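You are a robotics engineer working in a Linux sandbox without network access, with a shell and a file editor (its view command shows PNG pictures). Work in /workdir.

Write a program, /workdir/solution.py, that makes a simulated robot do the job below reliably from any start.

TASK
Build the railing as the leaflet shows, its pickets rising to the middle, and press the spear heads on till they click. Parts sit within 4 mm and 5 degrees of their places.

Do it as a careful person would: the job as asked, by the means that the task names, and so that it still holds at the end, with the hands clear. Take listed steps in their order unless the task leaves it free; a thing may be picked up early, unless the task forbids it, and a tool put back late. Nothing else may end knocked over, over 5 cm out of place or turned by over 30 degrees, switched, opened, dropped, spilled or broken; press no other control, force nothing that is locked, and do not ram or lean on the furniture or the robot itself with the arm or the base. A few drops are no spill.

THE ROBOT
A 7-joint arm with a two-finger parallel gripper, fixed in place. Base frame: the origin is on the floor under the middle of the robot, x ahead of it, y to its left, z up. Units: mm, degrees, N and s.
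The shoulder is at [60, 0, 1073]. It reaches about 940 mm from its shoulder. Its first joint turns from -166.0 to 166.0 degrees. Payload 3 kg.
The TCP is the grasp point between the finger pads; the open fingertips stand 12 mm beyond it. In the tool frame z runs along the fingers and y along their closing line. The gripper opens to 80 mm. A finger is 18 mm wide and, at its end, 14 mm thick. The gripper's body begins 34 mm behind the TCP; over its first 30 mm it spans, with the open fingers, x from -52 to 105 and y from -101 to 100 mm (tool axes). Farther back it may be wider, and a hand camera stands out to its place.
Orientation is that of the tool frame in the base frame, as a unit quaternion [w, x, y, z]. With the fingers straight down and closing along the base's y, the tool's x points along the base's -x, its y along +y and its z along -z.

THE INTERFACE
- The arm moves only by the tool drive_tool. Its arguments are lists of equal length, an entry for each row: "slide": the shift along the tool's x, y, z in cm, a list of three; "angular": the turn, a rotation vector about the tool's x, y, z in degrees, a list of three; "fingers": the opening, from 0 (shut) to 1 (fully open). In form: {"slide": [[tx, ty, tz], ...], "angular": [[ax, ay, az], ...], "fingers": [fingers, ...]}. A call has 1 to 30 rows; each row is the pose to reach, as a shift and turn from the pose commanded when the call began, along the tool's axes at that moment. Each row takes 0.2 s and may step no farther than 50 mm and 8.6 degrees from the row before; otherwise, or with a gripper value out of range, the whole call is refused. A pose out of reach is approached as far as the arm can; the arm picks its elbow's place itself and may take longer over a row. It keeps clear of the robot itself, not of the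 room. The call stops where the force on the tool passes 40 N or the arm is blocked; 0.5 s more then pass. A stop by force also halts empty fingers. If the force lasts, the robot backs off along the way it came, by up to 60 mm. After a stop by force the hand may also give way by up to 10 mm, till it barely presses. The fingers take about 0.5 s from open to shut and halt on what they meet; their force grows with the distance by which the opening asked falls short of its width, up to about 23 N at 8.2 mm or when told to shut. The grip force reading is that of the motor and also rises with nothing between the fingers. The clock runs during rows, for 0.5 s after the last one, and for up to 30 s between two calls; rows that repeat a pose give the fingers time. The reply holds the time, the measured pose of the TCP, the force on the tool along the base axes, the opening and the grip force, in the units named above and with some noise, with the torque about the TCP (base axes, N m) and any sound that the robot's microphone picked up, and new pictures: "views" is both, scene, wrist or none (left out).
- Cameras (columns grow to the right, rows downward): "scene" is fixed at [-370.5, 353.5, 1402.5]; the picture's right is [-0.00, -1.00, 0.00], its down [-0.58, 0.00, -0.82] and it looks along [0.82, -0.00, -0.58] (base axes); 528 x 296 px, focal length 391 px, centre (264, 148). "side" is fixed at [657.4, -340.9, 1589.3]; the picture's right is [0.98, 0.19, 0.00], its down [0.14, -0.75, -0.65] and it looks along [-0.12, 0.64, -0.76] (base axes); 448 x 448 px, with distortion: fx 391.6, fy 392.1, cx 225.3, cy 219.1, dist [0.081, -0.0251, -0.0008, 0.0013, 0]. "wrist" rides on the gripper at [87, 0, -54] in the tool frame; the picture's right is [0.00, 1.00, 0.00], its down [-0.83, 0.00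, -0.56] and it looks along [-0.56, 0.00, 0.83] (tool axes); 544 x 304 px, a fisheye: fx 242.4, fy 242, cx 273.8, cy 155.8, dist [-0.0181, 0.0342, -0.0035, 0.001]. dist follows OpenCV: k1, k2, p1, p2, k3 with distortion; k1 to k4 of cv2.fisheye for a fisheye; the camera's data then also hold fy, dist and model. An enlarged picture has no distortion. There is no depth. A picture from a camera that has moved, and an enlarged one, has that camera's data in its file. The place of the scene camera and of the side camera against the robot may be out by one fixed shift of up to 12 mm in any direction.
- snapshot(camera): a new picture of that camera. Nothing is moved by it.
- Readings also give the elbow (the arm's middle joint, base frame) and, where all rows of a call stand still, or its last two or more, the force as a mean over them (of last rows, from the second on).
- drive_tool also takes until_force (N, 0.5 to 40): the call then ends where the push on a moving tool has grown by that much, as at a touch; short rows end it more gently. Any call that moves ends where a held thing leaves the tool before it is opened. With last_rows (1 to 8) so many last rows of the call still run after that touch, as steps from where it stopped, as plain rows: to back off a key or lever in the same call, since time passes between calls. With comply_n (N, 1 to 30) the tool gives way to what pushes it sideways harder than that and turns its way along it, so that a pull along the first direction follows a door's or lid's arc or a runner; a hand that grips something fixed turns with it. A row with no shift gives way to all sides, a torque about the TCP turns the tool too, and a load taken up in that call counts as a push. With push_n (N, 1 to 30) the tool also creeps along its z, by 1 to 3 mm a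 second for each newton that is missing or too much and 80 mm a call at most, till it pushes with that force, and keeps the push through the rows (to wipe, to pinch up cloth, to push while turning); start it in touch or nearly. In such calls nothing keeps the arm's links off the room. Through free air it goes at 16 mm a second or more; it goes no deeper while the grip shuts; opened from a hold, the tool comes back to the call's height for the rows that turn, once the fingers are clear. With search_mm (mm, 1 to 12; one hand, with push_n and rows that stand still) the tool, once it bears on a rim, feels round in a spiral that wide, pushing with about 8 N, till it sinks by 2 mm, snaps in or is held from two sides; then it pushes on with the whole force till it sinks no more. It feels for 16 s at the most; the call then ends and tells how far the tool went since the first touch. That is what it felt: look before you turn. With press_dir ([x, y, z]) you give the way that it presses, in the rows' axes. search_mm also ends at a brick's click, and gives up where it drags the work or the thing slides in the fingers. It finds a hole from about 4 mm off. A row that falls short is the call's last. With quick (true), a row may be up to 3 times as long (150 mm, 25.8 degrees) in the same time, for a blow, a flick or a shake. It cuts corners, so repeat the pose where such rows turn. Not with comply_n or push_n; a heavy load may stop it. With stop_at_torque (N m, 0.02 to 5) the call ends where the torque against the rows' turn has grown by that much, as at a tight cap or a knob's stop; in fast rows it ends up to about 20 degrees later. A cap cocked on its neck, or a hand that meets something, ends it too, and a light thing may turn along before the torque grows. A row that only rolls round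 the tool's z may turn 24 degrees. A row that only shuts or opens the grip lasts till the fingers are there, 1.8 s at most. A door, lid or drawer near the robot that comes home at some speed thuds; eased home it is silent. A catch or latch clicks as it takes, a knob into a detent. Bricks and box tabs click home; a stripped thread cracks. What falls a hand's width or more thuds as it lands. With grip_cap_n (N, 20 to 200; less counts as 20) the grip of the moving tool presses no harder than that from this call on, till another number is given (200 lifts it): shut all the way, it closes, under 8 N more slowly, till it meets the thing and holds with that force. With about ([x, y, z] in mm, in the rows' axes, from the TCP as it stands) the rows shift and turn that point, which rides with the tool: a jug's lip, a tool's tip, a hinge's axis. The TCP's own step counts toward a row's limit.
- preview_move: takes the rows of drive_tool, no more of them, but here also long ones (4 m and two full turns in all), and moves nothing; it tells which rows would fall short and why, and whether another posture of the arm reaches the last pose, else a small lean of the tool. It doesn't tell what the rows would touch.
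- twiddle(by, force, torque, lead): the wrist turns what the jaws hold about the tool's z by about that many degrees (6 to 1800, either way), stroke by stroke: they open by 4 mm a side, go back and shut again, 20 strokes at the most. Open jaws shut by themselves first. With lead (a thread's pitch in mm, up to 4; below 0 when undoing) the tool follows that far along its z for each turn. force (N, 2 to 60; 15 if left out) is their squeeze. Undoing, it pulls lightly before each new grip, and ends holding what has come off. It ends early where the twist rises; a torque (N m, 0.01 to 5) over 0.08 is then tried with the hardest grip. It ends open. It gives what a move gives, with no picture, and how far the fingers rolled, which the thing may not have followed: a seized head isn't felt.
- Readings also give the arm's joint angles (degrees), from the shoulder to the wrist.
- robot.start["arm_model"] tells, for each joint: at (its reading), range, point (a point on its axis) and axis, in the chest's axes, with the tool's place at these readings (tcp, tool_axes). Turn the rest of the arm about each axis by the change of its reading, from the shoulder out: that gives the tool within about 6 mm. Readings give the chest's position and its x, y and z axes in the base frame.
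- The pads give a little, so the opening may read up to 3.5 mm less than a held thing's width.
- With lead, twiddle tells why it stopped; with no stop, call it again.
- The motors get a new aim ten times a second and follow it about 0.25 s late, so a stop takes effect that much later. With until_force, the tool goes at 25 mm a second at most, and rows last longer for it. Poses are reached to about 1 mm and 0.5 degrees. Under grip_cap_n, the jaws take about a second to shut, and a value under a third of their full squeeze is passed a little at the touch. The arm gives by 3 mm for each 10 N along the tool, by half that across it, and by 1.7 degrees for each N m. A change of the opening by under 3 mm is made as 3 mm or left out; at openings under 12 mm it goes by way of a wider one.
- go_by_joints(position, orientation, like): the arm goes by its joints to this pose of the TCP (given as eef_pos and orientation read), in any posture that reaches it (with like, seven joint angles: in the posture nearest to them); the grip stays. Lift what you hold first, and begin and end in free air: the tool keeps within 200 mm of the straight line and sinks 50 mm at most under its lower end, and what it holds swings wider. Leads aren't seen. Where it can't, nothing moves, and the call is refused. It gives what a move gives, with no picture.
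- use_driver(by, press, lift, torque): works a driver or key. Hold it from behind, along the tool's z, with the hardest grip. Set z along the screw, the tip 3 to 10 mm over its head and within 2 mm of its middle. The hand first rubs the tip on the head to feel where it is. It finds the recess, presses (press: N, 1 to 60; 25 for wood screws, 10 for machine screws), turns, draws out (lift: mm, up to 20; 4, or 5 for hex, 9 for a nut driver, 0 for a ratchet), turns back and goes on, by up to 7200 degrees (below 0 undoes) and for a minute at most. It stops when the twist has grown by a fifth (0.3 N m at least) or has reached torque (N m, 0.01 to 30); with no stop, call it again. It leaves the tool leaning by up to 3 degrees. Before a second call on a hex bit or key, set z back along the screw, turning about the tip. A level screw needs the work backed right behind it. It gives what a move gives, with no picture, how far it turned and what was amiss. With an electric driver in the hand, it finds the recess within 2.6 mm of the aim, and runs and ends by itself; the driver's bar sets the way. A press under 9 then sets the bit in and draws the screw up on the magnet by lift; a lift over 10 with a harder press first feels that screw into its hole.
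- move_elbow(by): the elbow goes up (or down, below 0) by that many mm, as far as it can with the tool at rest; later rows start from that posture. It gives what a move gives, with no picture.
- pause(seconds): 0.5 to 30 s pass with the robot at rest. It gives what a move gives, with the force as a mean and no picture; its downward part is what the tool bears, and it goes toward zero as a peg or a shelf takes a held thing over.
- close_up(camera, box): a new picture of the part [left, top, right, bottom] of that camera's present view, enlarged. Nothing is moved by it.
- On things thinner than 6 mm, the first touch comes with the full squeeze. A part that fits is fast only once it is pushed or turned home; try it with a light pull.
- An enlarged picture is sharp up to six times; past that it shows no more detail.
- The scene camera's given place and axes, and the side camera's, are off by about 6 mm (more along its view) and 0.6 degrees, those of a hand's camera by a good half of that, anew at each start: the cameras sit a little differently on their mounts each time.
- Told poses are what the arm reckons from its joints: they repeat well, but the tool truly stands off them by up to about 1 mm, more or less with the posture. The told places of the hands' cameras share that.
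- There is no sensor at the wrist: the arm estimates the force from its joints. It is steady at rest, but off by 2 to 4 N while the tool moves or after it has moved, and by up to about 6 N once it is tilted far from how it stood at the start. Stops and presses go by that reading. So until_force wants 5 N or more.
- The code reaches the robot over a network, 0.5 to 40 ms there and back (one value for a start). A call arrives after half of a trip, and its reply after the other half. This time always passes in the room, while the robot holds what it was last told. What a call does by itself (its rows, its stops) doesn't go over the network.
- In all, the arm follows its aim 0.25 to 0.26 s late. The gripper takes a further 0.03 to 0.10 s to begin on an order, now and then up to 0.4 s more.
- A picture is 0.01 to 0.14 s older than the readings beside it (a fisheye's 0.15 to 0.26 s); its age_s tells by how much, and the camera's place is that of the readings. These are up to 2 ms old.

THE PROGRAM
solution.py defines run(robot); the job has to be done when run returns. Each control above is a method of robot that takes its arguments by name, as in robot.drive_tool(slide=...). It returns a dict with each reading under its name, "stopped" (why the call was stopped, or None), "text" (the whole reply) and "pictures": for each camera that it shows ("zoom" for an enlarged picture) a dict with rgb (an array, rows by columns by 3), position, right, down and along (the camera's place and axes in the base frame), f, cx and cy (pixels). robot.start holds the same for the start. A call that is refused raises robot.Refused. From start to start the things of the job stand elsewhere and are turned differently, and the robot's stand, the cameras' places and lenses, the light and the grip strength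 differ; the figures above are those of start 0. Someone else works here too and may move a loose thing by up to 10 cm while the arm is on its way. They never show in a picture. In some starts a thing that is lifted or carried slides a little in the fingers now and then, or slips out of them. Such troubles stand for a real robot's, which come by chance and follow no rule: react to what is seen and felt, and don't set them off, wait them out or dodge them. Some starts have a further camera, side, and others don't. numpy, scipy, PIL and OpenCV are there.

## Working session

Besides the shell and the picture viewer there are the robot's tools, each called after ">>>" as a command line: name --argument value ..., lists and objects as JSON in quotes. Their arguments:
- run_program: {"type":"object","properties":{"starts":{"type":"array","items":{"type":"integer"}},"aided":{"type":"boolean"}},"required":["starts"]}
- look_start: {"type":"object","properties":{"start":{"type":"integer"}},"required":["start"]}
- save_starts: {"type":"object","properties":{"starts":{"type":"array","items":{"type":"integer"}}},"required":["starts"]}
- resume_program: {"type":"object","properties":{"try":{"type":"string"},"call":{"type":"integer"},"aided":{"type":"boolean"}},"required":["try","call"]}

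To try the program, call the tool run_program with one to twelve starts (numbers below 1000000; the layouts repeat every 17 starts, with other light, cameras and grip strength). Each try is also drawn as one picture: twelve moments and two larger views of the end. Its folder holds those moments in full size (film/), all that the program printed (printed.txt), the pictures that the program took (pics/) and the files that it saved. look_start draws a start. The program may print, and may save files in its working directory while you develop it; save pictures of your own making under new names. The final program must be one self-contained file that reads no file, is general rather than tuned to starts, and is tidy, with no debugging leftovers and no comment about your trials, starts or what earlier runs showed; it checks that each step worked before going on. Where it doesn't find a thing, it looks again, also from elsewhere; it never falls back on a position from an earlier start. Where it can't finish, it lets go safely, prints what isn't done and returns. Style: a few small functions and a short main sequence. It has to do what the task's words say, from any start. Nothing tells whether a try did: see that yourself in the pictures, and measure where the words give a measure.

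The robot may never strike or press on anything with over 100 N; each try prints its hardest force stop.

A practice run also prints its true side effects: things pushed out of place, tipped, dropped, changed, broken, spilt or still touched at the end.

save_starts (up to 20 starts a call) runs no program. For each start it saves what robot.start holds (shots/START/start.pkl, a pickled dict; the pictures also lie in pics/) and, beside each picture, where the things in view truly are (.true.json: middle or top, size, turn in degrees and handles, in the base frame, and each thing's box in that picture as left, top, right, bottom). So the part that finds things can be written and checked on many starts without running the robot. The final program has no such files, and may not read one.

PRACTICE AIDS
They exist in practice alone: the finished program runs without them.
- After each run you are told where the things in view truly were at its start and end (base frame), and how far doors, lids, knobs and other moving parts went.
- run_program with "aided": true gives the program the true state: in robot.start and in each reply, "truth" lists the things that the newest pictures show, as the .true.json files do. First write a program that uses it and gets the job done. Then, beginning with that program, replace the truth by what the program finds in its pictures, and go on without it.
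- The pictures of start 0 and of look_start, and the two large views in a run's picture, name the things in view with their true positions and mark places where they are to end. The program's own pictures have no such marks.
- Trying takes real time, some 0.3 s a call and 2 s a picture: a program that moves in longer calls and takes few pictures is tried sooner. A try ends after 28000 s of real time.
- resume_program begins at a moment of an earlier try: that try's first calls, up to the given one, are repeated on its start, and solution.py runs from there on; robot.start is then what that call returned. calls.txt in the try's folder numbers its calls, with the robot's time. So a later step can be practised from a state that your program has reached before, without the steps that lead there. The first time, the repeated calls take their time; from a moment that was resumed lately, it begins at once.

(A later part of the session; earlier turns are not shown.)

```bash
cd /workdir && cat src/00_head.py src/05_dev.py src/10_shape.py src/20_parts.py src/25_hand.py
```

```text
"""Builds the border railing of the leaflet.

Every part is known by its shape. Its pose is measured by fitting that shape to the edges in the
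wrist camera's pictures: before it is picked, while it is held over its place, and once it is left
there. Grips are chosen from many by reach and by room for the arm. Units are mm, degrees and N.
"""
import itertools
from collections import namedtuple
from functools import cache, cached_property

import cv2
import numpy as np
from numpy.linalg import inv as inverse
from scipy.spatial import ConvexHull, KDTree
from scipy.spatial.transform import Rotation


# ---------------------------------------------------------------- poses

def pose(turn=np.eye(3), place=(0, 0, 0)):
    T = np.eye(4)
    T[:3, :3], T[:3, 3] = turn, place
    return T


def shift(x=0.0, y=0.0, z=0.0):
    return pose(place=(x, y, z))


def spin(axis, degrees):
    c, s = np.cos(np.radians(degrees)), np.sin(np.radians(degrees))
    i, j = {"x": (1, 2), "y": (2, 0), "z": (0, 1)}[axis]
    T = np.eye(4)
    T[i, i], T[i, j], T[j, i], T[j, j] = c, -s, s, c
    return T


def nudge(v):
    """The pose of a shift v[:3] and a rotation vector v[3:]."""
    return pose(cv2.Rodrigues(np.radians(np.asarray(v[3:], float)))[0], v[:3])


def apart(A, B):
    """The nudge that takes A to B, in A's axes."""
    D = inverse(A) @ B
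    return np.r_[D[:3, 3], Rotation.from_matrix(D[:3, :3]).as_rotvec(degrees=True)]


def carry(T, points):
    return np.asarray(points, float) @ T[:3, :3].T + T[:3, 3]


def heading(v):
    return np.degrees(np.arctan2(v[1], v[0]))


def wrap(angle, period=360):
    return (angle + period / 2) % period - period / 2


def length(v):
    return np.linalg.norm(v, axis=-1)


import pickle, time  #DEV
np.set_printoptions(precision=2, suppress=True, linewidth=200)  #DEV
PICS, LOGFILE, ARMS = [], [], []  #DEV
SKIP = ('clock', 'eef_pos', 'orientation', 'force', 'torque', 'finger_gap', 'finger_force', 'joint angles', 'elbow', 'chest position', 'chest axes', "joints allow a turn about the tool's z of")  #DEV
def log(*a):  #DEV
    if not LOGFILE: LOGFILE.append(open('log.txt', 'w'))  #DEV
    print(*[round(float(x), 2) if isinstance(x, (float, np.floating)) else x for x in a], file=LOGFILE[0], flush=True)  #DEV
def note_move(arm, T):  #DEV
    r = arm.reply  #DEV
    log('   mv', TRUTH.get('calls'), r['clock'], np.array(r['eef_pos']), 'err', apart(T, arm.measured), 'F', r['force'], 'gap', r['finger_gap'], r['finger_force'], 'q', arm.q.round().astype(int), r['stopped'] or '', *[l for l in r['text'].split('\n') if l.split(':')[0] not in SKIP])  #DEV
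def note_view(arm, view, picture):  #DEV
    view.number = len(PICS); PICS.append(0)  #DEV
    w = ARMS[0]; state = dict(things=[(t.kind.name, t.T, t is w.held, bool(t.place)) for t in w.things], hold=w.hold, truth=TRUTH.get('now'))  #DEV
    with open('pics.pkl', 'ab') as f: pickle.dump((dict(picture, state=state, rgb=cv2.imencode('.png', picture['rgb'])[1]), view.opening, arm.lens, arm.table_tint, arm.reply['clock']), f)  #DEV
    log('   pic', view.number, 'f', view.f)  #DEV
TRUTH = {}  #DEV
class Spy:  #DEV
    def __init__(self, robot): self.robot, self.calls = robot, 0  #DEV
    def __getattr__(self, name):  #DEV
        f = getattr(self.robot, name)  #DEV
        if name in ('start', 'Refused'): return f  #DEV
        def call(**k):  #DEV
            self.calls += 1; TRUTH['calls'] = self.calls; r = f(**k)  #DEV
            if r.get('truth'): TRUTH['now'] = r['truth']  #DEV
            return r  #DEV
        return call  #DEV
def truly(kind, T):  #DEV
    m = carry(T, kind.shape.middle); c = [t for t in TRUTH.get('now', []) if t['name'].endswith(kind.name)]  #DEV
    if not c: return ''  #DEV
    t = min(c, key=lambda t: length(m - t['centre']))  #DEV
    return f"TRUE {(m - t['centre']).round(1)} tilt {t['tilt']}" if length(m - t['centre']) < 120 else ''  #DEV
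def note_things(work):  #DEV
    log('things', {k.name: sum(t.kind is k for t in work.things) - n for k, n in STOCK.items() if sum(t.kind is k for t in work.things) != n}, 'z', work.table.centre[2], 'cpu', time.process_time())  #DEV
    with open('things.pkl', 'ab') as f: pickle.dump(([(t.kind.name, t.T) for t in work.things], work.table.T, work.table.half, work.table.centre), f)  #DEV
# ---------------------------------------------------------------- shapes

CROSSWISE = [[1, 2], [0, 2], [0, 1]]        # for each axis, the other two


def box(x0, x1, y0, y1, z0, z1):
    return np.array(list(itertools.product((x0, x1), (y0, y1), (z0, z1))), float)


def square(width, z, x=0.0):
    return np.array([(x + i * width / 2, j * width / 2, z) for i, j in ((1, 1), (-1, 1), (-1, -1), (1, -1))])


def circle(width, z, x=0.0, y=0.0, corners=32):
    a = np.arange(corners) * 2 * np.pi / corners
    return np.c_[x + width / 2 * np.cos(a), y + width / 2 * np.sin(a), np.full(corners, z)]


def stack(section, *levels):
    return np.vstack([section(width, z) for width, z in levels])


class Shape:
    """A thing made of convex solids, with outlines (corners, facing along z) drawn on it.

    points lie on its edges, core inside it (outside a bore along z) and halo round it.
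    """

    def __init__(self, solids, outlines=(), step=2.0, bore=0.0):
        self.solids, self.corners, self.step, self.planes, edges = solids, np.vstack(solids), step, [], []
        for corners in solids:
            hull = ConvexHull(corners)
            self.planes.append(np.unique(hull.equations.round(4), axis=0))
            for i, (face, neighbours) in enumerate(zip(hull.simplices, hull.neighbors)):
                for k, j in enumerate(neighbours):
                    if j > i and hull.equations[i, :3] @ hull.equations[j, :3] < 0.9999:
                        edges.append((*corners[np.delete(face, k)], *hull.equations[[i, j], :3]))
        for corners, facing in outlines:
            edges += [(a, b, (0, 0, facing), (0, 0, 0)) for a, b in zip(corners, np.roll(corners, 1, 0))]
        rows, dense = [], []
        for a, b, one, other in edges:
            count = max(1, round(min(length(b - a) / step, 3 * np.sqrt(length(b - a) / step))))
            rows += [(a + (b - a) * (k + 0.5) / count, (b - a) / length(b - a), one, other) for k in range(count)]
            dense.append(np.linspace(a, b, 2 + int(length(b - a) / step)))
        self.points, self.ways, self.one, self.other = np.array(rows, float).transpose(1, 0, 2)
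        self.sharp = np.sum(self.one * self.other, 1) < 0.9
        self.low, self.high = self.corners.min(0), self.corners.max(0)
        self.middle, self.radius = (self.low + self.high) / 2, length(self.high - self.low) / 2
        cloud = np.random.default_rng(0).uniform(self.low - 8 * step, self.high + 8 * step, (20000, 3))
        depth = np.maximum(self.gap(cloud), bore / 2 - length(cloud[:, :2]))
        self.core, self.halo = cloud[depth < -0.4 * step], cloud[(depth > 3 * step) & (depth < 7 * step)]
        self.skin = np.vstack([thinned(np.vstack([self.corners, *dense]), 2 * step),
                               thinned(cloud[(depth < 0) & (depth > -2 * step)], 4 * step)])

    def hides(self, eye, points):
        """Which of the points lie behind this thing, seen from the eye."""
        hidden = np.zeros(len(points), bool)
        for planes in self.planes:
            out = planes[:, :3] @ eye + planes[:, 3] + 0.15
            rate = (points - eye) @ planes[:, :3].T
            cross = -out / np.where(abs(rate) < 1e-9, 1e-9, rate)
            enter = np.where(rate < 0, cross, 0).max(1)
            hidden |= np.maximum(enter, 0) < np.where(rate >= 0, cross, 1).min(1).clip(max=1)
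        return hidden

    def lift_over(self, points, up, margins):
        """How far this thing must go along up to be clear of the points by their margins, and to stay so."""
        lift = 0.0
        for planes in self.planes:
            rate = planes[:, :3] @ up + 1e-9
            cross = (points @ planes[:, :3].T + planes[:, 3] - margins[:, None]) / rate
            leave, enter = cross[:, rate < 0].min(1), cross[:, rate > 0].max(1)
            lift = leave[leave > enter].max(initial=lift)
        return lift

    def gap(self, points):
        """How far each point lies outside this thing, at the least."""
        return np.min([(points @ planes[:, :3].T + planes[:, 3]).max(-1) for planes in self.planes], 0)


def thinned(points, cell):
    return points[np.unique(np.floor(points / cell), axis=0, return_index=True)[1]]


# ---------------------------------------------------------------- the parts

PITCH, SEAT, BEAM = 64, 12, 38        # bottom rail: holes apart, their floor, its top
HOLES = [PITCH * k for k in range(-2, 3)]
SLOTS = [42 * k for k in range(-2, 3)]        # of the picket stand
UPRIGHT, LYING, FLIPPED = np.eye(4), spin("y", 90), spin("x", 180)
QUARTERS = [spin("z", a) for a in (0, 90, 180, 270)]


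class Kind:
    """A sort of thing: how it looks, how it can rest on the table and which turns leave it the same."""

    def __init__(self, name, shape, colour, rests, turns=QUARTERS[::2], halts=slice(None)):
        self.name, self.shape, self.colour, self.turns = name, shape, colour, np.array(turns)
        self.rests, self.halts = rests, rests[halts]


def picket(name, size):
    shape = Shape([stack(square, (10, 0), (10, size - 7), (4, size))])
    return Kind(name, shape, "iron", [shift(z=5), shift(z=5) @ LYING], QUARTERS, slice(1, 2))


def holes(width, z, facing=1):
    return [(square(width, z, x), facing) for x in HOLES]


def flange(side):
    return np.vstack([box(-150, 150, 7.2 * side, 12 * side, 4.7, 8.2),
                      box(-148.5, 148.5, 8.7 * side, 10.5 * side, 9.7, 9.7)])


BASE = Kind("bottom rail", Shape(
    [box(-160, 160, -13, 13, 6, BEAM), box(120, 160, -70, 70, 0, 6), box(-160, -120, -70, 70, 0, 6)],
    holes(14.3, BEAM) + [(circle(9, 6, x, y, 12), 1) for x in (-140, 140) for y in (-52, 52)]), "red", [UPRIGHT])
PICKETS = SHORT, MEDIUM, LONG = picket("short picket", 170), picket("medium picket", 190), picket("long picket", 210)
COLLAR = Kind("collar", Shape(
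    [stack(circle, (24.2, 25 * s), (24.2, 20 * s), (19.5, 14 * s)) for s in (1, -1)]
    + [stack(circle, (19.5, -14), (27.5, -8), (30, -3.5), (30, 3.5), (27.5, 8), (19.5, 14))],
    [(square(13.2, 25 * s), s) for s in (1, -1)], 1.5),
    "brass", [shift(z=25), shift(z=15) @ LYING], [q @ f for f in (UPRIGHT, FLIPPED) for q in QUARTERS], slice(1))
CHANNEL = Kind("channel rail", Shape(
    [box(-150, 150, -12, 12, 0, 4.7), flange(1), flange(-1)], holes(14.2, 4.7) + holes(12, 0, -1)),
    "red", [shift(z=14), UPRIGHT], halts=slice(1, 2))
RING = Kind("ring", Shape(
    [stack(circle, (51, -5.9), (51, 5.9))], [(circle(45, 5.9 * s), s) for s in (1, -1)], 1.5, bore=45),
    "iron", [shift(z=33.5) @ spin("x", 90), shift(z=25.5) @ spin("x", 90), shift(z=6)],
    [spin("z", a) @ f for f in (UPRIGHT, FLIPPED) for a in range(0, 360, 5)], slice(1, 3))
FLAT = Kind("flat rail", Shape([box(-150, 150, -12, 12, -2.5, 2.5)], holes(13.7, 2.5) + holes(13.7, -2.5, -1)),
            "iron", [shift(z=16.5), shift(z=2.5)], [q @ f for f in (UPRIGHT, FLIPPED) for q in QUARTERS[::2]], slice(1, 2))
SPEAR = Kind("spear head", Shape(
    [stack(square, (16.7, 0), (16.7, 20)), stack(square, (17.1, 20), (17.1, 23), (8, 26)),
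     stack(square, (8, 26), (18, 34), (2.4, 58))], [(square(13, 0), -1)], 1.0),
    "brass", [shift(z=8.4) @ spin("y", 89), UPRIGHT], QUARTERS)

LEAFLET = Kind("leaflet", Shape([np.array([(x, y, z) for x in (-210, 210) for y, z in ((0, 0), (126, 269), (190, 0))])],
                                step=6.0), "paper", [UPRIGHT], [UPRIGHT])
STAND = Kind("picket stand", Shape([box(-105, 105, -40, 40, 0, 35)], step=3.0), "wood", [UPRIGHT])
CRADLES = Kind("ring stand", Shape(
    [box(-72, 72, -45, 45, 0, 8)] + [box(x - 23, x + 23, y + 6.7 * s, y + 10.7 * s, 8, 14)
                                     for x in (-42, 42) for y in (-28, 28) for s in (1, -1)]), "wood", [UPRIGHT])
TRESTLE = Kind("trestle", Shape([box(x - 7.5, x + 7.5, -47, 47, 0, 14) for x in (-90, 90)] + [box(-90, 90, -8, 8, 0, 10)]),
               "wood", [UPRIGHT])
POINTED = (LEAFLET, SPEAR, *PICKETS)        # these look different from their two ends


# ---------------------------------------------------------------- the hand and its grips

LENS = shift(87, 0, -54) @ spin("y", -34.26) @ spin("z", 90)        # the wrist camera in the tool's axes
PALM = Shape([np.vstack([box(-20, 20, -101, 100, -34, -34), box(-32, 32, -104, 102, -126, -85)])], step=6.0)
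FITTINGS = Shape([box(-52, -25, -21, 21, -88, -44), carry(LENS, box(-14, 14, -14, 14, -30, 0)),
                  np.vstack([box(20, 30, -9, 9, -112, -94), box(86, 104, -9, 9, -84, -68)])], step=6.0)
PAD = np.array([[(8.9, 2, 9.3), (8.9, 9.45, 9.3)], [(8.9, 9.45, 9.3), (8.9, 9.45, -6.3)],      # edges of a black pad
                [(8.9, 7.95, -6.3), (-8.7, 8.25, -5.8)], [(-8.7, 2, -5.8), (-8.7, 8.25, -5.8)]])


@cache
def fingers(opening):
    half = opening / 2
    return Shape([np.vstack([box(-9, 9, s * half, s * (half + 14), -6, 12),
                             box(-10.5, 10.5, s * (half + 3), s * (half + 26), -40, -30)]) for s in (1, -1)], step=6.0)


def pad_edges(opening):
    """Points on the edges of both pads, and the edges' directions there."""
    ends = np.vstack([(PAD + (0, opening / 2, 0)) * (1, side, 1) for side in (1, -1)])
    spans = ends[:, 1] - ends[:, 0]
    points = ends[:, 0] + np.linspace(0.15, 0.85, 10)[:, None, None] * spans
    return points.reshape(-1, 3), np.tile(spans / length(spans)[:, None], (10, 1))


def hand_pose(place, bearing, tilt=0.0, roll=0.0):
    """The tool pointing down, then tilted towards the bearing; that lowers its camera unless roll is 180."""
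    return shift(*place) @ spin("z", bearing) @ spin("y", 180 - tilt) @ spin("z", roll)


class Grip:
    """A way to hold a thing: the tool's pose in the thing's axes, the width held, and a cost for being less sure."""

    def __init__(self, hold, width, cost=0.0):
        self.hold, self.width, self.cost, self.opening = hold, width, cost, round(width) + 11


def grips_at(frame, width, tilts, cost=0.0, yaws=(0,), floor=np.inf):
    """Grips at a frame's origin, from above in its axes, drawn back so that the fingertips clear a floor that far below."""
    grips = []
    for tilt, yaw in itertools.product(tilts, yaws):
        slant = np.radians(abs(tilt))
        back = max(0, 12 * np.cos(slant) + 9 * np.sin(slant) + 1.6 - floor)
        grips.append(Grip(frame @ hand_pose((0, 0, back), yaw, tilt), width, cost + abs(tilt) / 200))
    return grips


def picket_grips(kind):
    top, middle = shift(z=kind.shape.high[2] - 15), shift(z=kind.shape.middle[2] + 10) @ LYING
    return (grips_at(top, 10, (0, 10, -10, 20, -20, 30, -30)) + grips_at(top, 10, (-40, 40, 50), 0.6)
            + grips_at(middle, 10, (-28, -15, 0, 15), 1.5, BOTH_WAYS, floor=5))


def rail_grips(on_trestle, on_table):
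    """on_trestle and on_table tell how far below the rail's origin the fingertips may reach there."""
    return (grips_at(UPRIGHT, 24, (0, 8, -8), floor=on_trestle)
            + grips_at(UPRIGHT, 24, (20, -20, -35), 0.5, floor=on_trestle)
            + [grip for x in (-20, 20) for grip in grips_at(shift(x), 24, (0, 20, -20, -35), 1.5, floor=on_trestle)]
            + grips_at(UPRIGHT, 24, (0, -20), 1.0, floor=on_table))


BOTH_WAYS, EDGEWISE = (0, 180), spin("x", -90)
GRIPS = {kind: picket_grips(kind) for kind in PICKETS}
GRIPS[COLLAR] = (grips_at(shift(z=1), 30, (-20, -35, -45, -53), 0.0, range(0, 90, 15))
                 + grips_at(shift(z=26), 24, (0, 20, -20, -35), 0.1, range(0, 90, 15))
                 + [grip for yaw in range(0, 90, 15) for grip in grips_at(spin("z", yaw) @ shift(3, 0, 28), 24, (-45,), 0.6)])
GRIPS[CHANNEL], GRIPS[FLAT] = rail_grips(2.6, 0), rail_grips(6, 2.5)
GRIPS[RING] = (grips_at(EDGEWISE @ shift(z=28), 11.8, (0,))                                     # by its faces
               + grips_at(EDGEWISE, 51, (0, -15, -30, -45), 0.5, (90, 270))                     # across it
               + grips_at(UPRIGHT, 51, (0, -20, -45), 0.5, floor=6)
               + grips_at(shift(y=24), 3, (0, -20), 1.0, BOTH_WAYS, floor=6))                   # by its wall
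GRIPS[SPEAR] = (grips_at(shift(z=11) @ LYING, 16.7, (-45, -40, -30, -20, -10, 0, 10), 0.0, BOTH_WAYS, floor=8.4)
                + grips_at(shift(z=29) @ LYING, 17.5, (-45, -30, 30), 0.6, BOTH_WAYS, floor=8.4)
                + grips_at(shift(z=29), 17.5, (0, 10, -10, 20, -20, 30, -30), 0.3)
                + grips_at(shift(z=36), 17.5, (-25, -30, -35), 0.8)
                + grips_at(shift(z=29) @ EDGEWISE, 58, (0, -15, -30, -45), 0.8, BOTH_WAYS, floor=8.4))    # by its ends
```

```bash
cd /workdir && cat src/30_vision.py
```

```text
# ---------------------------------------------------------------- fitting shapes to pictures

# For each shade of a colour: log(R/G), log(B/G) and log(G) against the table top's own, and how widely each scatters
COLOURS = {"table": [((0.0, 0.0, -0.1), (0.045, 0.045, 0.4))],
           "red": [((0.66, -0.29, -0.55), (0.11, 0.07, 0.45))],
           "brass": [((0.22, -0.58, 0.15), (0.045, 0.11, 0.5))],
           "wood": [((0.32, -0.41, 0.0), (0.045, 0.06, 0.35))],
           "paper": [((0.15, -0.2, 0.75), (0.07, 0.09, 0.25))],
           "iron": [((0.15, -0.14, -0.65), (0.06, 0.07, 0.4)), ((0.07, -0.06, -1.2), (0.07, 0.07, 0.2)),
                    ((0.115, -0.115, 0.15), (0.025, 0.025, 0.35))]}


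def tints(rgb):
    r, g, b = np.log(cv2.GaussianBlur(rgb.astype(np.float32), (0, 0), 1.0) + 4).transpose(2, 0, 1)
    return np.dstack([r - g, b - g, g])


class View:
    """An undistorted picture from the wrist camera, with the tool's pose and opening at the time."""

    def __init__(self, picture, opening, lens=LENS, table_tint=None):
        axes = Rotation.from_matrix(np.array([picture[k] for k in ("right", "down", "along")]).T)
        self.tool = pose(axes.as_matrix(), picture["position"]) @ inverse(LENS)
        self.eye, self.opening, self.table_tint = self.tool @ lens, opening, table_tint
        self.f, self.centre = picture["f"], np.array([picture["cx"], picture["cy"]]) - 0.5
        self.rgb, self.hand = picture["rgb"], [(fingers(round(opening)), self.tool), (PALM, self.tool)]
        self.size = np.array(self.rgb.shape[1::-1])
        self.lab = cv2.cvtColor(self.rgb.astype(np.float32) / 255, cv2.COLOR_RGB2Lab) * np.float32([1, 1.5, 1.5])

    @cached_property
    def colours(self):
        """For each colour, how likely each pixel is to be of it."""
        tint = tints(self.rgb) - self.table_tint
        odds = [sum(np.exp(-0.5 * np.sum(((tint - mean) / spread) ** 2, 2)) for mean, spread in np.float32(shades))
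                for shades in COLOURS.values()]
        total = sum(odds) + 0.003
        return {name: np.float16(odd / total) for name, odd in zip(COLOURS, odds)}

    def detail(self):
        """The fine pattern of light and dark, outside the hand."""
        light = self.lab[..., 0]
        return np.tanh((cv2.GaussianBlur(light, (0, 0), 1.5) - cv2.GaussianBlur(light, (0, 0), 5)) / 1.5) * self.outside([])

    def project(self, points):
        """Pixels of points given in the camera's axes."""
        return points[..., :2] / np.maximum(points[..., 2:], 1) * self.f + self.centre

    def pixels(self, T, points):
        return self.project(carry(inverse(self.eye) @ T, points))

    def holds(self, pixels, margin=4):
        return np.all((pixels > margin) & (pixels < self.size - margin), -1)

    def sample(self, image, pixels):
        column, row = np.moveaxis(np.clip(pixels.round(), 0, self.size - 1).astype(int), -1, 0)
        return np.float32(image[row, column])

    def open_to(self, T, points, others):
        """Which of the points are in the picture and behind nothing."""
        shown = self.holds(self.pixels(T, points))
        shown[shown] = unhidden(self.eye[:3, 3], carry(T, points[shown]), [*others, *self.hand])
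        return shown

    def edges_of(self, shape, T, others=()):
        """The points on the shape's edges that this view shows, and the edges' directions there."""
        ray = carry(inverse(T), self.eye[:3, 3]) - shape.points
        ray /= length(ray)[:, None]
        one, other = np.sum(ray * shape.one, 1), np.sum(ray * shape.other, 1)
        shown = np.where(shape.sharp, np.maximum(one, other) > 0.02, one * other < 0)
        shown &= (abs(np.sum(ray * shape.ways, 1)) < 0.97) & self.holds(self.pixels(T, shape.points))
        shown &= shown.cumsum() % (1 + shown.sum() // 400) == 0
        shown[shown] = self.open_to(T, shape.points[shown], [(shape, T), *others])
        return shape.points[shown], shape.ways[shown]

    def lines(self, C, points, ways):
        """Pixels and unit normals of edge points; C takes the points to the camera's axes."""
        pixels = self.project(carry(C, points))
        along = self.project(carry(C, points + 0.1 * ways)) - pixels
        return pixels, along[:, ::-1] * (1, -1) / length(along)[:, None]

    def nearest_edge(self, pixels, normals, reach):
        """How far along each normal the likeliest edge lies, and how clear it is (0 to 1)."""
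        step = max(0.5, reach / 6)
        across = np.arange(-16, 17) * step
        along = np.array([-2, 0, 2])[:, None, None] * (normals[:, ::-1] * (1, -1))[:, None, None]
        grid = np.float32(pixels[:, None, None] + across[:, None] * normals[:, None, None] + along)
        grid = grid.reshape(len(pixels), -1, 2)
        colours = cv2.remap(self.lab, grid, None, cv2.INTER_LINEAR, borderMode=cv2.BORDER_REPLICATE)
        colours = sum(np.split(colours, 3, axis=1)) / 3
        colours = cv2.GaussianBlur(colours, (7, 1), max(0.8, 0.9 / step))
        strength = length(np.gradient(colours, axis=1)) / min(step, 1)
        clear = strength / (strength + 1.0)
        peak = (strength >= np.roll(strength, 1, 1)) & (strength > np.roll(strength, -1, 1))
        best = (peak * clear ** 2 * np.exp(-0.5 * (across / reach) ** 2))[:, 1:-1].argmax(1) + 1
        a, b, c = (strength[np.arange(len(best)), best + k] for k in (-1, 0, 1))
        offset = across[best] + step * np.clip(0.5 * (a - c) / np.minimum(a - 2 * b + c, -1e-6), -1, 1)
        return offset, b ** 2 / (b ** 2 + 0.8 ** 2)

    @cached_property
    def grain(self):
        """Per pixel, the cosine and sine of twice the direction across the edge there."""
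        gy, gx = np.gradient(cv2.GaussianBlur(self.lab, (0, 0), 1.2), axis=(0, 1))
        xx, yy, xy = (gx * gx).sum(2), (gy * gy).sum(2), (gx * gy).sum(2)
        return np.float16(cv2.GaussianBlur(np.dstack([xx - yy, 2 * xy]) / (xx + yy + 0.7)[..., None], (0, 0), 2.0))

    def match(self, T, points, ways, shifts):
        """For each shift of T, how many of the points lie on an edge that runs their way."""
        C = inverse(self.eye) @ T
        nx, ny = self.lines(C, points, ways)[1].T
        pixels = self.project(carry(C, points) + (shifts @ self.eye[:3, :3])[:, None])
        return np.sum(self.sample(self.grain, pixels) * np.c_[nx * nx - ny * ny, 2 * nx * ny], (1, 2))

    def outside(self, things):
        """A mask of the pixels that show none of the things, nor the hand."""
        mask = np.ones(self.rgb.shape[:2], np.float32)
        for shape, T in [*things, *self.hand]:
            for solid in shape.solids:
                corners = carry(inverse(self.eye) @ T, solid)
                if corners[:, 2].min() > 10:
                    cv2.fillConvexPoly(mask, cv2.convexHull(self.project(corners).round().astype(np.int32)), 0)
        return cv2.erode(mask, np.ones((5, 5)))

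    def weighted(self, colour, mask):
        return np.dstack([self.colours[colour] * mask, mask])

    def flattened(self, image, origin, cell, size):
        """The image as it lies on a level square of cells, the first of them at origin."""
        C = inverse(self.eye) @ shift(*origin)
        lens = np.array([[self.f, 0, self.centre[0]], [0, self.f, self.centre[1]], [0, 0, 1]])
        warp = lens @ (C[:3, [0, 1, 3]] * (cell, cell, 1))
        return cv2.warpPerspective(image, warp, (size, size), flags=cv2.INTER_LINEAR | cv2.WARP_INVERSE_MAP)


def unhidden(eye, points, things):
    """Which of the points can be seen from the eye past the things (shape, pose)."""
    shown = np.ones(len(points), bool)
    if not len(points):
        return shown
    middle = points.mean(0)
    sight, spread = middle - eye, length(points - middle).max()
    centres = np.array([T[:3, :3] @ shape.middle + T[:3, 3] for shape, T in things]).reshape(-1, 3) - eye
    along = np.clip(centres @ sight / (sight @ sight), 0, 1)
    for (shape, T), aside in zip(things, length(centres - along[:, None] * sight)):
        if aside > shape.radius + spread:
            continue
        origin, ends = (eye - T[:3, 3]) @ T[:3, :3], (points - T[:3, 3]) @ T[:3, :3]
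        near = shown & np.all((np.minimum(ends, origin) < shape.high) & (np.maximum(ends, origin) > shape.low), 1)
        if near.any():
            shown[near] = ~shape.hides(origin, ends[near])
    return shown


def settle(pairs, cameras, spread, reaches):
    """Finds the numbers x that lay edge points on the pictures' edges.

    pairs holds (view, points, ways); cameras(x) gives, for each pair, the pose of its points in the
    camera; spread is how far each number is likely to be from 0. Returns x and the share of the
    points that then lie on an edge.
    """
    x, spread = np.zeros(len(spread)), np.asarray(spread, float)
    for reach in reaches:
        here = cameras(x)
        moved = [cameras(x + 0.01 * e) for e in np.eye(len(x))]
        slopes, misses, clears, reach_px = [], [], [], []
        for i, (view, points, ways) in enumerate(pairs):
            pixels, normals = view.lines(here[i], points, ways)
            reach_px.append(np.full(len(points), max(1.0, reach * view.f / carry(here[i], points)[:, 2].mean())))
            miss, clear = view.nearest_edge(pixels, normals, reach_px[-1][0])
            slopes.append(np.array([np.sum((view.project(carry(m[i], points)) - pixels) * normals, 1) / 0.01
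                                    for m in moved]).T)
            misses.append(miss)
            clears.append(clear)
        slope, miss, clear, reach_px = map(np.concatenate, (slopes, misses, clears, reach_px))
        change = np.zeros(len(x))
        for _ in range(5):
            rest = (miss - slope @ change) / reach_px
            weight = clear / (1 + 2 * rest ** 2) ** 2 / (2 * reach_px) ** 2
            change = np.linalg.solve(slope.T @ (slope * weight[:, None]) + np.diag(spread ** -2),
                                     slope.T @ (weight * miss) - x / spread ** 2)
        x += change
    return x, np.mean(clear * (abs(rest) < 1))


def shown_edges(views, shape, T, others):
    pairs = [(view, *view.edges_of(shape, T, others)) for view in views]
    return [pair for pair in pairs if len(pair[1]) > 8]


def fit(views, kind, T, frame, spread, others, reach=1.5):
    """The pose near T whose edges fit the views, and how well they and its colour do (0 to 1).

    spread is how far T may be off, as a nudge in the axes of frame.
    """
    support, own = 0.0, inverse(frame) @ T
    for reaches in (np.geomspace(reach, 1, 2 + int(reach)), (0.7, 0.5, 0.4, 0.4)):
        pairs = shown_edges(views, kind.shape, frame @ own, others)
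        if not pairs:
            return T, 0.0
        eyes = [inverse(view.eye) @ frame for view, _, _ in pairs]
        x, support = settle(pairs, lambda x: eyes @ (nudge(x) @ own), spread, reaches)
        own = nudge(x) @ own
    T, core = frame @ own, kind.shape.core[:200]
    colour = np.concatenate([view.sample(view.colours[kind.colour], view.pixels(T, core[view.open_to(T, core, others)]))
                             for view in views])
    return T, support * min(1.0, (colour.sum() + 1) / (len(colour) + 3) / 0.5)


def search(views, kind, T, frame, span, others, least=0):
    """Like fit, for a thing that may be off by as much as span; a pose far from T has to fit clearly better."""
    radii = length(carry(inverse(frame) @ T, kind.shape.corners)[:, CROSSWISE]).max(0)
    strides = max(2.0, kind.shape.step) * np.r_[1, 1, 1, np.degrees(1.5 / radii)]
    steps = [np.arange(-n, n + 1) * stride for n, stride in zip(span // strides, strides)]
    shifts = np.array(list(itertools.product(*steps[:3]))) @ frame[:3, :3].T
    found = []
    for turn in itertools.product(*steps[3:]):
        U = frame @ nudge((0, 0, 0, *turn)) @ inverse(frame) @ T
        pairs = shown_edges(views, kind.shape, U, others)
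        score = sum((view.match(U, points, ways, shifts) for view, points, ways in pairs), np.zeros(len(shifts)))
        found.append((score.max() / (20 + sum(len(pair[1]) for pair in pairs)), shift(*shifts[score.argmax()]) @ U))
    starts = [T] + [U for _, U in sorted(found, key=lambda entry: -entry[0])[:2]]
    kept, *moved = (fit(views, kind, U, frame, np.clip(span, least, 3), others) for U in starts)
    best = max(moved, key=lambda entry: entry[1])
    T, support = best if best[1] > kept[1] + 0.07 else kept
    if kind is COLLAR:
        return fit(views, kind, turned_by_hole(views, T, others), frame, np.clip(span, least, 3), others)
    return T, support


def turned_by_hole(views, T, others):
    """A collar's pose, turned about its axis till its square hole lies where the views show it."""
    shape = COLLAR.shape
    hole = length(shape.points[:, :2]) < 9.5

    def score(U):
        shown = [(view, view.open_to(U, shape.points[hole], [(shape, U), *others])) for view in views]
        return sum(view.match(U, shape.points[hole][mask], shape.ways[hole][mask], np.zeros((1, 3)))[0] for view, mask in shown)

    return max((T @ spin("z", yaw) for yaw in sorted(np.arange(-45, 45, 1.5), key=abs)), key=score)


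def shifted_by_rims(view, T, others):
    """The channel rail's pose, shifted across till its colour ends at both its rims."""
    rims = np.array([(x, y, 8.2) for x in range(-150, 151, 3) for y in (-12, 12)])
    rims = rims[view.open_to(T, rims, others)]

    def score(U):
        return sum(np.sign(inward) * view.sample(view.colours["red"], view.pixels(U, rims * (1, 1 - inward / 12, 1))).sum()
                   for inward in (-1.2, -0.8, -0.4, 0.4, 0.8, 1.2))

    return max((T @ shift(y=y) for y in sorted(np.arange(-35, 36) / 10, key=abs)), key=score)


def level(T, kind):
    """The level frame at the middle of a thing, headed along its length or, if that is upright, its x axis."""
    along = T[:3, np.argmax(kind.shape.high - kind.shape.low)]
    return shift(*carry(T, kind.shape.middle)) @ spin("z", heading(along if abs(along[2]) < 0.7 else T[:3, 0]))


def colour_map(views, pictures, origin, cell, size):
    """The views' common word on a level square; pictures hold (value x weight, weight) for each."""
    total = sum(view.flattened(picture, origin, cell, size) for view, picture in zip(views, pictures))
    return total[..., 0] / (total[..., 1] + 0.3)


def spot(views, masks, kind, rest, centre, radius):
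    """Scores and poses in which a thing resting so, within radius of centre, would fill a patch of its colour."""
    shape, cell = kind.shape, 2 * max(kind.shape.step, 2)
    rest = shift(*-carry(rest, shape.middle)[:2]) @ rest
    core, halo = (carry(rest, points[points[:, 1] < 50] if kind is LEAFLET else points) for points in (shape.core, shape.halo))
    core, halo = (points[abs(points[:, 2] - 26) < 25][:100] for points in (core, halo))
    probes, weights = np.vstack([core, halo]), [1 / len(core)] * len(core) + [-0.8 / len(halo)] * len(halo)
    size, pad = int(2 * radius / cell), int(length(probes[:, :2]).max() / cell) + 2
    corner = centre - (radius, radius, 0)
    pictures = [view.weighted(kind.colour, mask) for view, mask in zip(views, masks)]
    layers = {k: colour_map(views, pictures, corner + np.array([-pad, -pad, k]) * cell, cell, size + 2 * pad)
              for k in set(np.round(probes[:, 2] / cell))}
    best, yaws = np.zeros((size, size), np.float32), np.zeros((size, size))
    for yaw in np.arange(0, 360 if kind in POINTED else 180, np.degrees(1.5 / pad)):
        score = np.zeros_like(best)
        for (i, j, k), weight in zip(np.round(carry(spin("z", yaw), probes) / cell).astype(int), weights):
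            score = cv2.scaleAdd(layers[k][pad + j:pad + j + size, pad + i:pad + i + size], weight, score)
        yaws[score > best] = yaw
        best = np.maximum(best, score)
    peaks = np.argwhere((best > 0.2) & (best == cv2.dilate(best, np.ones((7, 7)))))
    return [(best[j, i], shift(*(corner + (i * cell, j * cell, 0))) @ spin("z", yaws[j, i]) @ rest) for j, i in peaks]


def tumble(views, masks, kind, centre, radius):
    """Poses, best first, in which a thing in any attitude, within radius of centre, would fill a space of its colour."""
    shape, rng, cell, corner = kind.shape, np.random.default_rng(0), 3.5, centre - (radius, radius, 0)
    pictures = [view.weighted(kind.colour, mask) for view, mask in zip(views, masks)]
    space = np.array([np.float16(colour_map(views, pictures, corner + (0, 0, cell * k), cell, int(2 * radius / cell)) ** 2)
                      for k in range(60)]).T
    space[:, :, [0, -1]] = 0
    probes = np.float32(np.vstack([shape.core[:50], shape.halo[:50]]) - shape.middle)

    def scores(turns, places):
        cells = (probes @ np.float32(turns.as_matrix()).transpose(0, 2, 1) + np.float32(places[:, None] - corner)) / cell
        filled = space[tuple(np.clip(cells + 0.5, 0, np.array(space.shape) - 1).astype(np.int16).T)]
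        return filled[:50].mean(0, float) - 0.8 * filled[50:].mean(0, float) + np.minimum(cells[:, :50, 2].min(1), 0) / 4

    seeds = np.argwhere(space >= 0.5 * space.max())
    turns = Rotation.from_quat(rng.normal(size=(6000, 4)))
    places = corner + cell * rng.choice(seeds, 6000) - turns.apply(rng.choice(probes[:50], 6000))
    best = scores(turns, places)
    for stride in np.geomspace(10, 1, 120):
        keep = np.argsort(-best)[:max(200, int(len(best) * 0.96))]
        turns, places, best = turns[keep], places[keep], best[keep]
        reach = stride * rng.uniform(size=(len(best), 1))
        new_turns = turns * Rotation.from_rotvec(rng.normal(size=places.shape) * reach / length(shape.core.std(0)[CROSSWISE]))
        new_places = places + rng.normal(size=places.shape) * reach
        new = scores(new_turns, new_places)
        better = new > best
        turns[better], places[better], best[better] = new_turns[better], new_places[better], new[better]
    TB[:] = -np.sort(-best)  #DEV
    return [pose(turns[i].as_matrix(), places[i]) @ shift(*-shape.middle) for i in np.argsort(-best)]
TB = []  #DEV
```

```bash
cd /workdir && cat src/35_table.py
```

```text
# ---------------------------------------------------------------- the table and what is on it

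SEEN, SURE = 0.4, 0.6        # a fit better than this is taken for the thing, and than this ends the search
STOCK = {LEAFLET: 1, STAND: 1, SHORT: 2, MEDIUM: 2, LONG: 1, CHANNEL: 1, FLAT: 1, RING: 4, CRADLES: 1, TRESTLE: 1,
         COLLAR: 3, SPEAR: 5}


class Thing:
    """Something on the table; unpacks as its shape and its pose."""

    def __init__(self, kind, T, place=None, doubtful=False):
        self.kind, self.T, self.place, self.doubtful = kind, T, place, doubtful

    def __iter__(self):
        return iter((self.kind.shape, self.T))

    @property
    def middle(self):
        return carry(self.T, self.kind.shape.middle)

    @property
    def corners(self):
        return carry(self.T, self.kind.shape.corners)


class Table:
    """The table top as the views show it round a point near its middle: height, tint and outline."""

    def __init__(self, views, near):
        heights = near[2] + np.arange(-150, 151, 5)
        details = {view: view.detail() for view in views[:5]}
        self.centre = max((np.array([*near[:2], z]) for z in heights), key=lambda at: self.accord(details, at))
        patch = np.concatenate([view.flattened(np.dstack([tints(view.rgb), view.outside([])]), self.centre - (200, 200, 0), 5, 80)
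                                for view in views]).reshape(-1, 4)
        self.tint = np.median(patch[patch[:, 3] == 1, :3], 0)
        for view in views:
            view.table_tint = self.tint
        origin, cell, size = self.centre - (1000, 1000, 0), 5, 400
        top = colour_map(views, [view.weighted("table", view.outside([])) for view in views], origin, cell, size) > 0.5
        _, patches, stats, _ = cv2.connectedComponentsWithStats(cv2.morphologyEx(np.uint8(top), cv2.MORPH_OPEN, np.ones((3, 3))))
        middle, sides, angle = cv2.minAreaRect(cv2.findNonZero(np.uint8(patches == 1 + stats[1:, 4].argmax())))
        self.T, self.half = shift(*origin) @ shift(*np.array(middle) * cell) @ spin("z", angle), np.array(sides) * cell / 2

    @staticmethod
    def accord(details, centre):
        """How well the details of some views agree on what lies in the level plane through centre."""
        layers = np.array([view.flattened(detail, centre - (400, 400, 0), 4, 200) for view, detail in details.items()])
        return np.sum(layers.sum(0) ** 2) / (np.sum(layers ** 2) + 1e-6)

    def mask(self, view):
        """The pixels of a view that have the table top behind them."""
        top = carry(self.T, np.mgrid[-1:1:40j, -1:1:40j, :1].reshape(3, -1).T * (*self.half - 10, 0))
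        top = carry(inverse(view.eye), top + (0, 0, self.centre[2] - self.T[2, 3]))
        outline = cv2.convexHull(view.project(top[top[:, 2] > 50]).round().astype(np.int32))
        return cv2.fillConvexPoly(np.zeros(view.size[::-1], np.float32), outline, 1)

    def inset(self, points):
        """How far within the table's outline the points lie."""
        return np.min(self.half - abs(carry(inverse(self.T), points)[..., :2]), -1)


def lens_by_pads(views):
    """The camera's pose in the tool's axes, shifted so that it sees the finger pads where they are."""
    pairs = [(view, *pad_edges(view.opening)) for view in views]
    shifts = np.array(list(itertools.product(np.arange(-14, 15.0), repeat=3)))
    score = np.hstack([sum(view.match(view.tool, points, ways, part @ view.tool[:3, :3].T) for view, points, ways in pairs)
                       for part in np.split(shifts, 29)])
    seen = inverse(LENS) @ shift(*shifts[score.argmax()])
    x, _ = settle(pairs, lambda x: [seen @ shift(*x)] * len(pairs), (2, 2, 2), (1, 0.7, 0.5, 0.3, 0.3))
    return inverse(seen @ shift(*x))


def lens_by_rail(views, lens, T):
    """The camera's pose, turned so that the views agree on the bottom rail near T; that rail; how well they do."""
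    pairs = shown_edges(views, BASE.shape, T, [])
    tools = np.array([inverse(view.tool) @ T for view, _, _ in pairs])
    x, support = settle(pairs, lambda x: inverse(lens) @ nudge(x[:6]) @ tools @ nudge((*x[6:9], 0, 0, x[9])),
                        (0.03, 0.03, 0.03, 0.5, 0.5, 0.5, 20, 20, 20, 5), (10, 8, 6, 4, 3, 2, 1.5, 1, 1, 0.7, 0.7, 0.5))
    return inverse(nudge(x[:6])) @ lens, T @ nudge((*x[6:9], 0, 0, x[9])), support


def clash(kind, T, things, share=0.15):
    """Whether a thing at T would stand where one of the things is."""
    core = carry(T, kind.shape.core[:200])
    return any(np.mean(shape.gap(carry(inverse(U), core)) < 0) > share for shape, U in things)


def masks_for(views, table, kind, things):
    """For each view, the pixels over the table that show neither a thing's outline nor one that looks like a kind."""
    alike = [thing for thing in things if kind.colour in (thing.kind.colour, "wood") or thing.kind is LEAFLET
             or (kind.colour, thing.kind.colour) == ("brass", "wood")]
    outlines = [cv2.morphologyEx(cv2.dilate(view.outside(things), np.ones((5, 5))), cv2.MORPH_GRADIENT, np.ones((5, 5))) for view in views]
    return [view.outside(alike) * table.mask(view) * (1 - outline) for view, outline in zip(views, outlines)]


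def guesses(views, table, kind, rests, things):
    """Rough poses, best first, of things of a kind that rest on the table."""
    masks = masks_for(views, table, kind, things)
    spots = [entry for rest in rests for entry in spot(views, masks, kind, rest, table.centre, 650)]
    return [T for _, T in sorted(spots, key=lambda entry: -entry[0]) if table.inset(level(T, kind)[:3, 3]) > 0]


def measure(views, kind, T, things, play, sliding=False):
    """The pose of a thing that rests within play of T, or if sliding further along its length, and how well it fits."""
    seeing = [view for view in views if view.holds(view.pixels(T, kind.shape.middle), -50)]
    lengthwise, turn = max(play, min(50, sliding * kind.shape.radius / 1.6)), min(15, np.degrees(2 * play / kind.shape.radius))
    return search(seeing, kind, T, level(T, kind), np.array([lengthwise, play, 0.3, 0.1, 0.1, turn]), things)


def both_ways(kind, T):
    """A pose on the table and, for a thing with two unlike ends, the same turned end for end."""
    frame = level(T, kind)
    return [T, frame @ spin("z", 180) @ inverse(frame) @ T][:1 + (kind in POINTED)]


def least_support(kind):
    return 0.25 if kind.colour in ("wood", "paper") else SEEN


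def resting(views, table, kind, rests, things, count):
    """Fits (pose, support) of things of a kind that rest on the table, till count of them are sure."""
    fits, tried, solid = [], 0, [thing for thing in things if thing.kind.colour != "wood"]
    for T in guesses(views, table, kind, rests, things):
        sure = [(kind.shape, U) for U, support in fits if support > SURE]
        if tried < 2 * count + 2 and len(sure) < count and not clash(kind, T, solid + sure):
            tried += 1
            for U in both_ways(kind, T):
                if kind is not LEAFLET or U[:2, 1] @ (U - views[0].eye)[:2, 3] > 0:        # the leaflet faces the robot
                    fits.append(measure(views, kind, U, things, max(6.0, 4 * kind.shape.step), sliding=True))
    return fits


def askew(views, table, kind, things):
    """Fits (pose, support) of things of a kind in any attitude, as after a fall."""
    shape, rough, fits = kind.shape, [], []
    for T in tumble(views, masks_for(views, table, kind, things), kind, table.centre, 650):
        if len(rough) < 4 and not clash(kind, T, [*things, *[(shape, U) for U in rough]], 0.3):
            rough.append(T)
    long = (shape.high - shape.low == max(shape.high - shape.low)) & (kind is not RING)
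    span = np.r_[np.where(long, min(24, shape.radius / 3), 4), np.where(long, 45, 0)]
    for T in rough:
        seeing = [view for view in views if view.holds(view.pixels(T, shape.middle), -50)]
        frames = [T @ shift(*shape.middle) @ spin("x", angle) for angle in range(0, 360, 15)]
        frames = [max(frames, key=lambda frame: frame[2, 2])] if long[0] else frames[::12][:1 + (kind in POINTED)]
        for frame in frames:
            T = fit(seeing, kind, frame @ shift(*-shape.middle), frame, (5, 5, 5, 10, 10, 10), things, 5)[0]
            fits.append(search(seeing, kind, T, T @ shift(*shape.middle), span, things, least=3))
    return fits


def find(views, table, kind, things, count, fallen):
    """Up to count more things of a kind: as they were laid out, or if fallen in any way."""
    rests = kind.rests[kind in PICKETS:None if fallen else 1]
    fits = resting(views, table, kind, rests, things, count) if rests else []
    log('find', kind.name, count, np.array([support for _, support in fits]))  #DEV
    fits = [(T, support, support > SURE and kind not in PICKETS) for T, support in fits]
    if fallen and kind in GRIPS and sum(support > SURE + 0.1 and sure for _, support, sure in fits) < count:
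        fits += [(T, support - 0.04, False) for T, support in askew(views, table, kind, things)]
        log('askew', kind.name, np.array([support for _, support, _ in fits]))  #DEV
    found, solid = [], [thing for thing in things if thing.kind.colour != "wood"]
    for T, support, sure in sorted(fits, key=lambda entry: -entry[1]):
        if support > least_support(kind) and len(found) < count and not clash(kind, T, solid + found):
            found.append(Thing(kind, T, doubtful=fallen and kind in GRIPS and not sure))
            log('  found', kind.name, support, sure, carry(T, kind.shape.middle), np.degrees(np.arccos(T[2, 2] * .99999)), truly(kind, T))  #DEV
    return found


def pickets_in(stand, views, things):
    """The missing pickets that are in their stand, with the lengths that go best with the tips shown."""
    wanted = [kind for kind in PICKETS for _ in range(missing(kind, things))]
    slots = [stand.T @ shift(x, 0, 5) for x in SLOTS]
    fits = [fit(views, SHORT, T, T, (2, 2, 0.3, 0.5, 0.5, 1), things, 3) for T in slots
            if not clash(SHORT, T, [thing for thing in things if thing is not stand])]
    poses = [T for T, support in sorted(fits, key=lambda entry: -entry[1]) if support > SEEN][:len(wanted)]
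    marks = [np.cumsum([tip_shown(views, kind, T, things) - 0.5 for kind in PICKETS]) for T in poses]
    log('slots', np.array([support for _, support in fits]), np.array(marks))  #DEV
    kinds = max(itertools.permutations(wanted, len(poses)),
                key=lambda kinds: sum(mark[PICKETS.index(kind)] for mark, kind in zip(marks, kinds)))
    return [Thing(kind, T) for kind, T in zip(kinds, poses)]


def tip_shown(views, kind, T, things):
    """The share of the edges of a picket's last 19 mm that the views show."""
    shown, count = 0.0, 3
    for view, points, ways in shown_edges(views, kind.shape, T, things):
        tip = points[:, 2] > kind.shape.high[2] - 19
        if tip.any():
            miss, clear = view.nearest_edge(*view.lines(inverse(view.eye) @ T, points[tip], ways[tip]), 1.5)
            shown, count = shown + clear @ (abs(miss) < 1.5), count + tip.sum()
    return shown / count


def missing(kind, things):
    return STOCK[kind] - sum(thing.kind is kind for thing in things)


def take_stock(views, table, things, fallen):
    """Adds to the things those that are missing and that the views show; if fallen, in any attitude."""
    for kind in STOCK:
        if kind is PICKETS[0]:
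            things += [found for stand in things if stand.kind is STAND for found in pickets_in(stand, views, things)]
        if missing(kind, things):
            things += find(views, table, kind, things, missing(kind, things), fallen)


def first_sight(views, pad_views, near):
    """The camera's true pose in the hand, the table and the bottom rail, or None without that rail."""
    lens = lens_by_pads(pad_views)
    for view in views:
        view.eye = view.tool @ lens
    table = Table(views, near)
    for T in guesses(views, table, BASE, BASE.rests, [])[:5]:
        T = search(views, BASE, T, level(T, BASE), np.array([14, 6, 14, 0.1, 0.1, 1.5]), [])[0]
        true_lens, T, support = lens_by_rail(views, lens, T)
        log('rail', [support])  #DEV
        if support > 0.6:
            for view in views:
                view.eye = view.tool @ true_lens
            table.centre[2] = T[2, 3]
            return true_lens, table, Thing(BASE, T)
    return None
```

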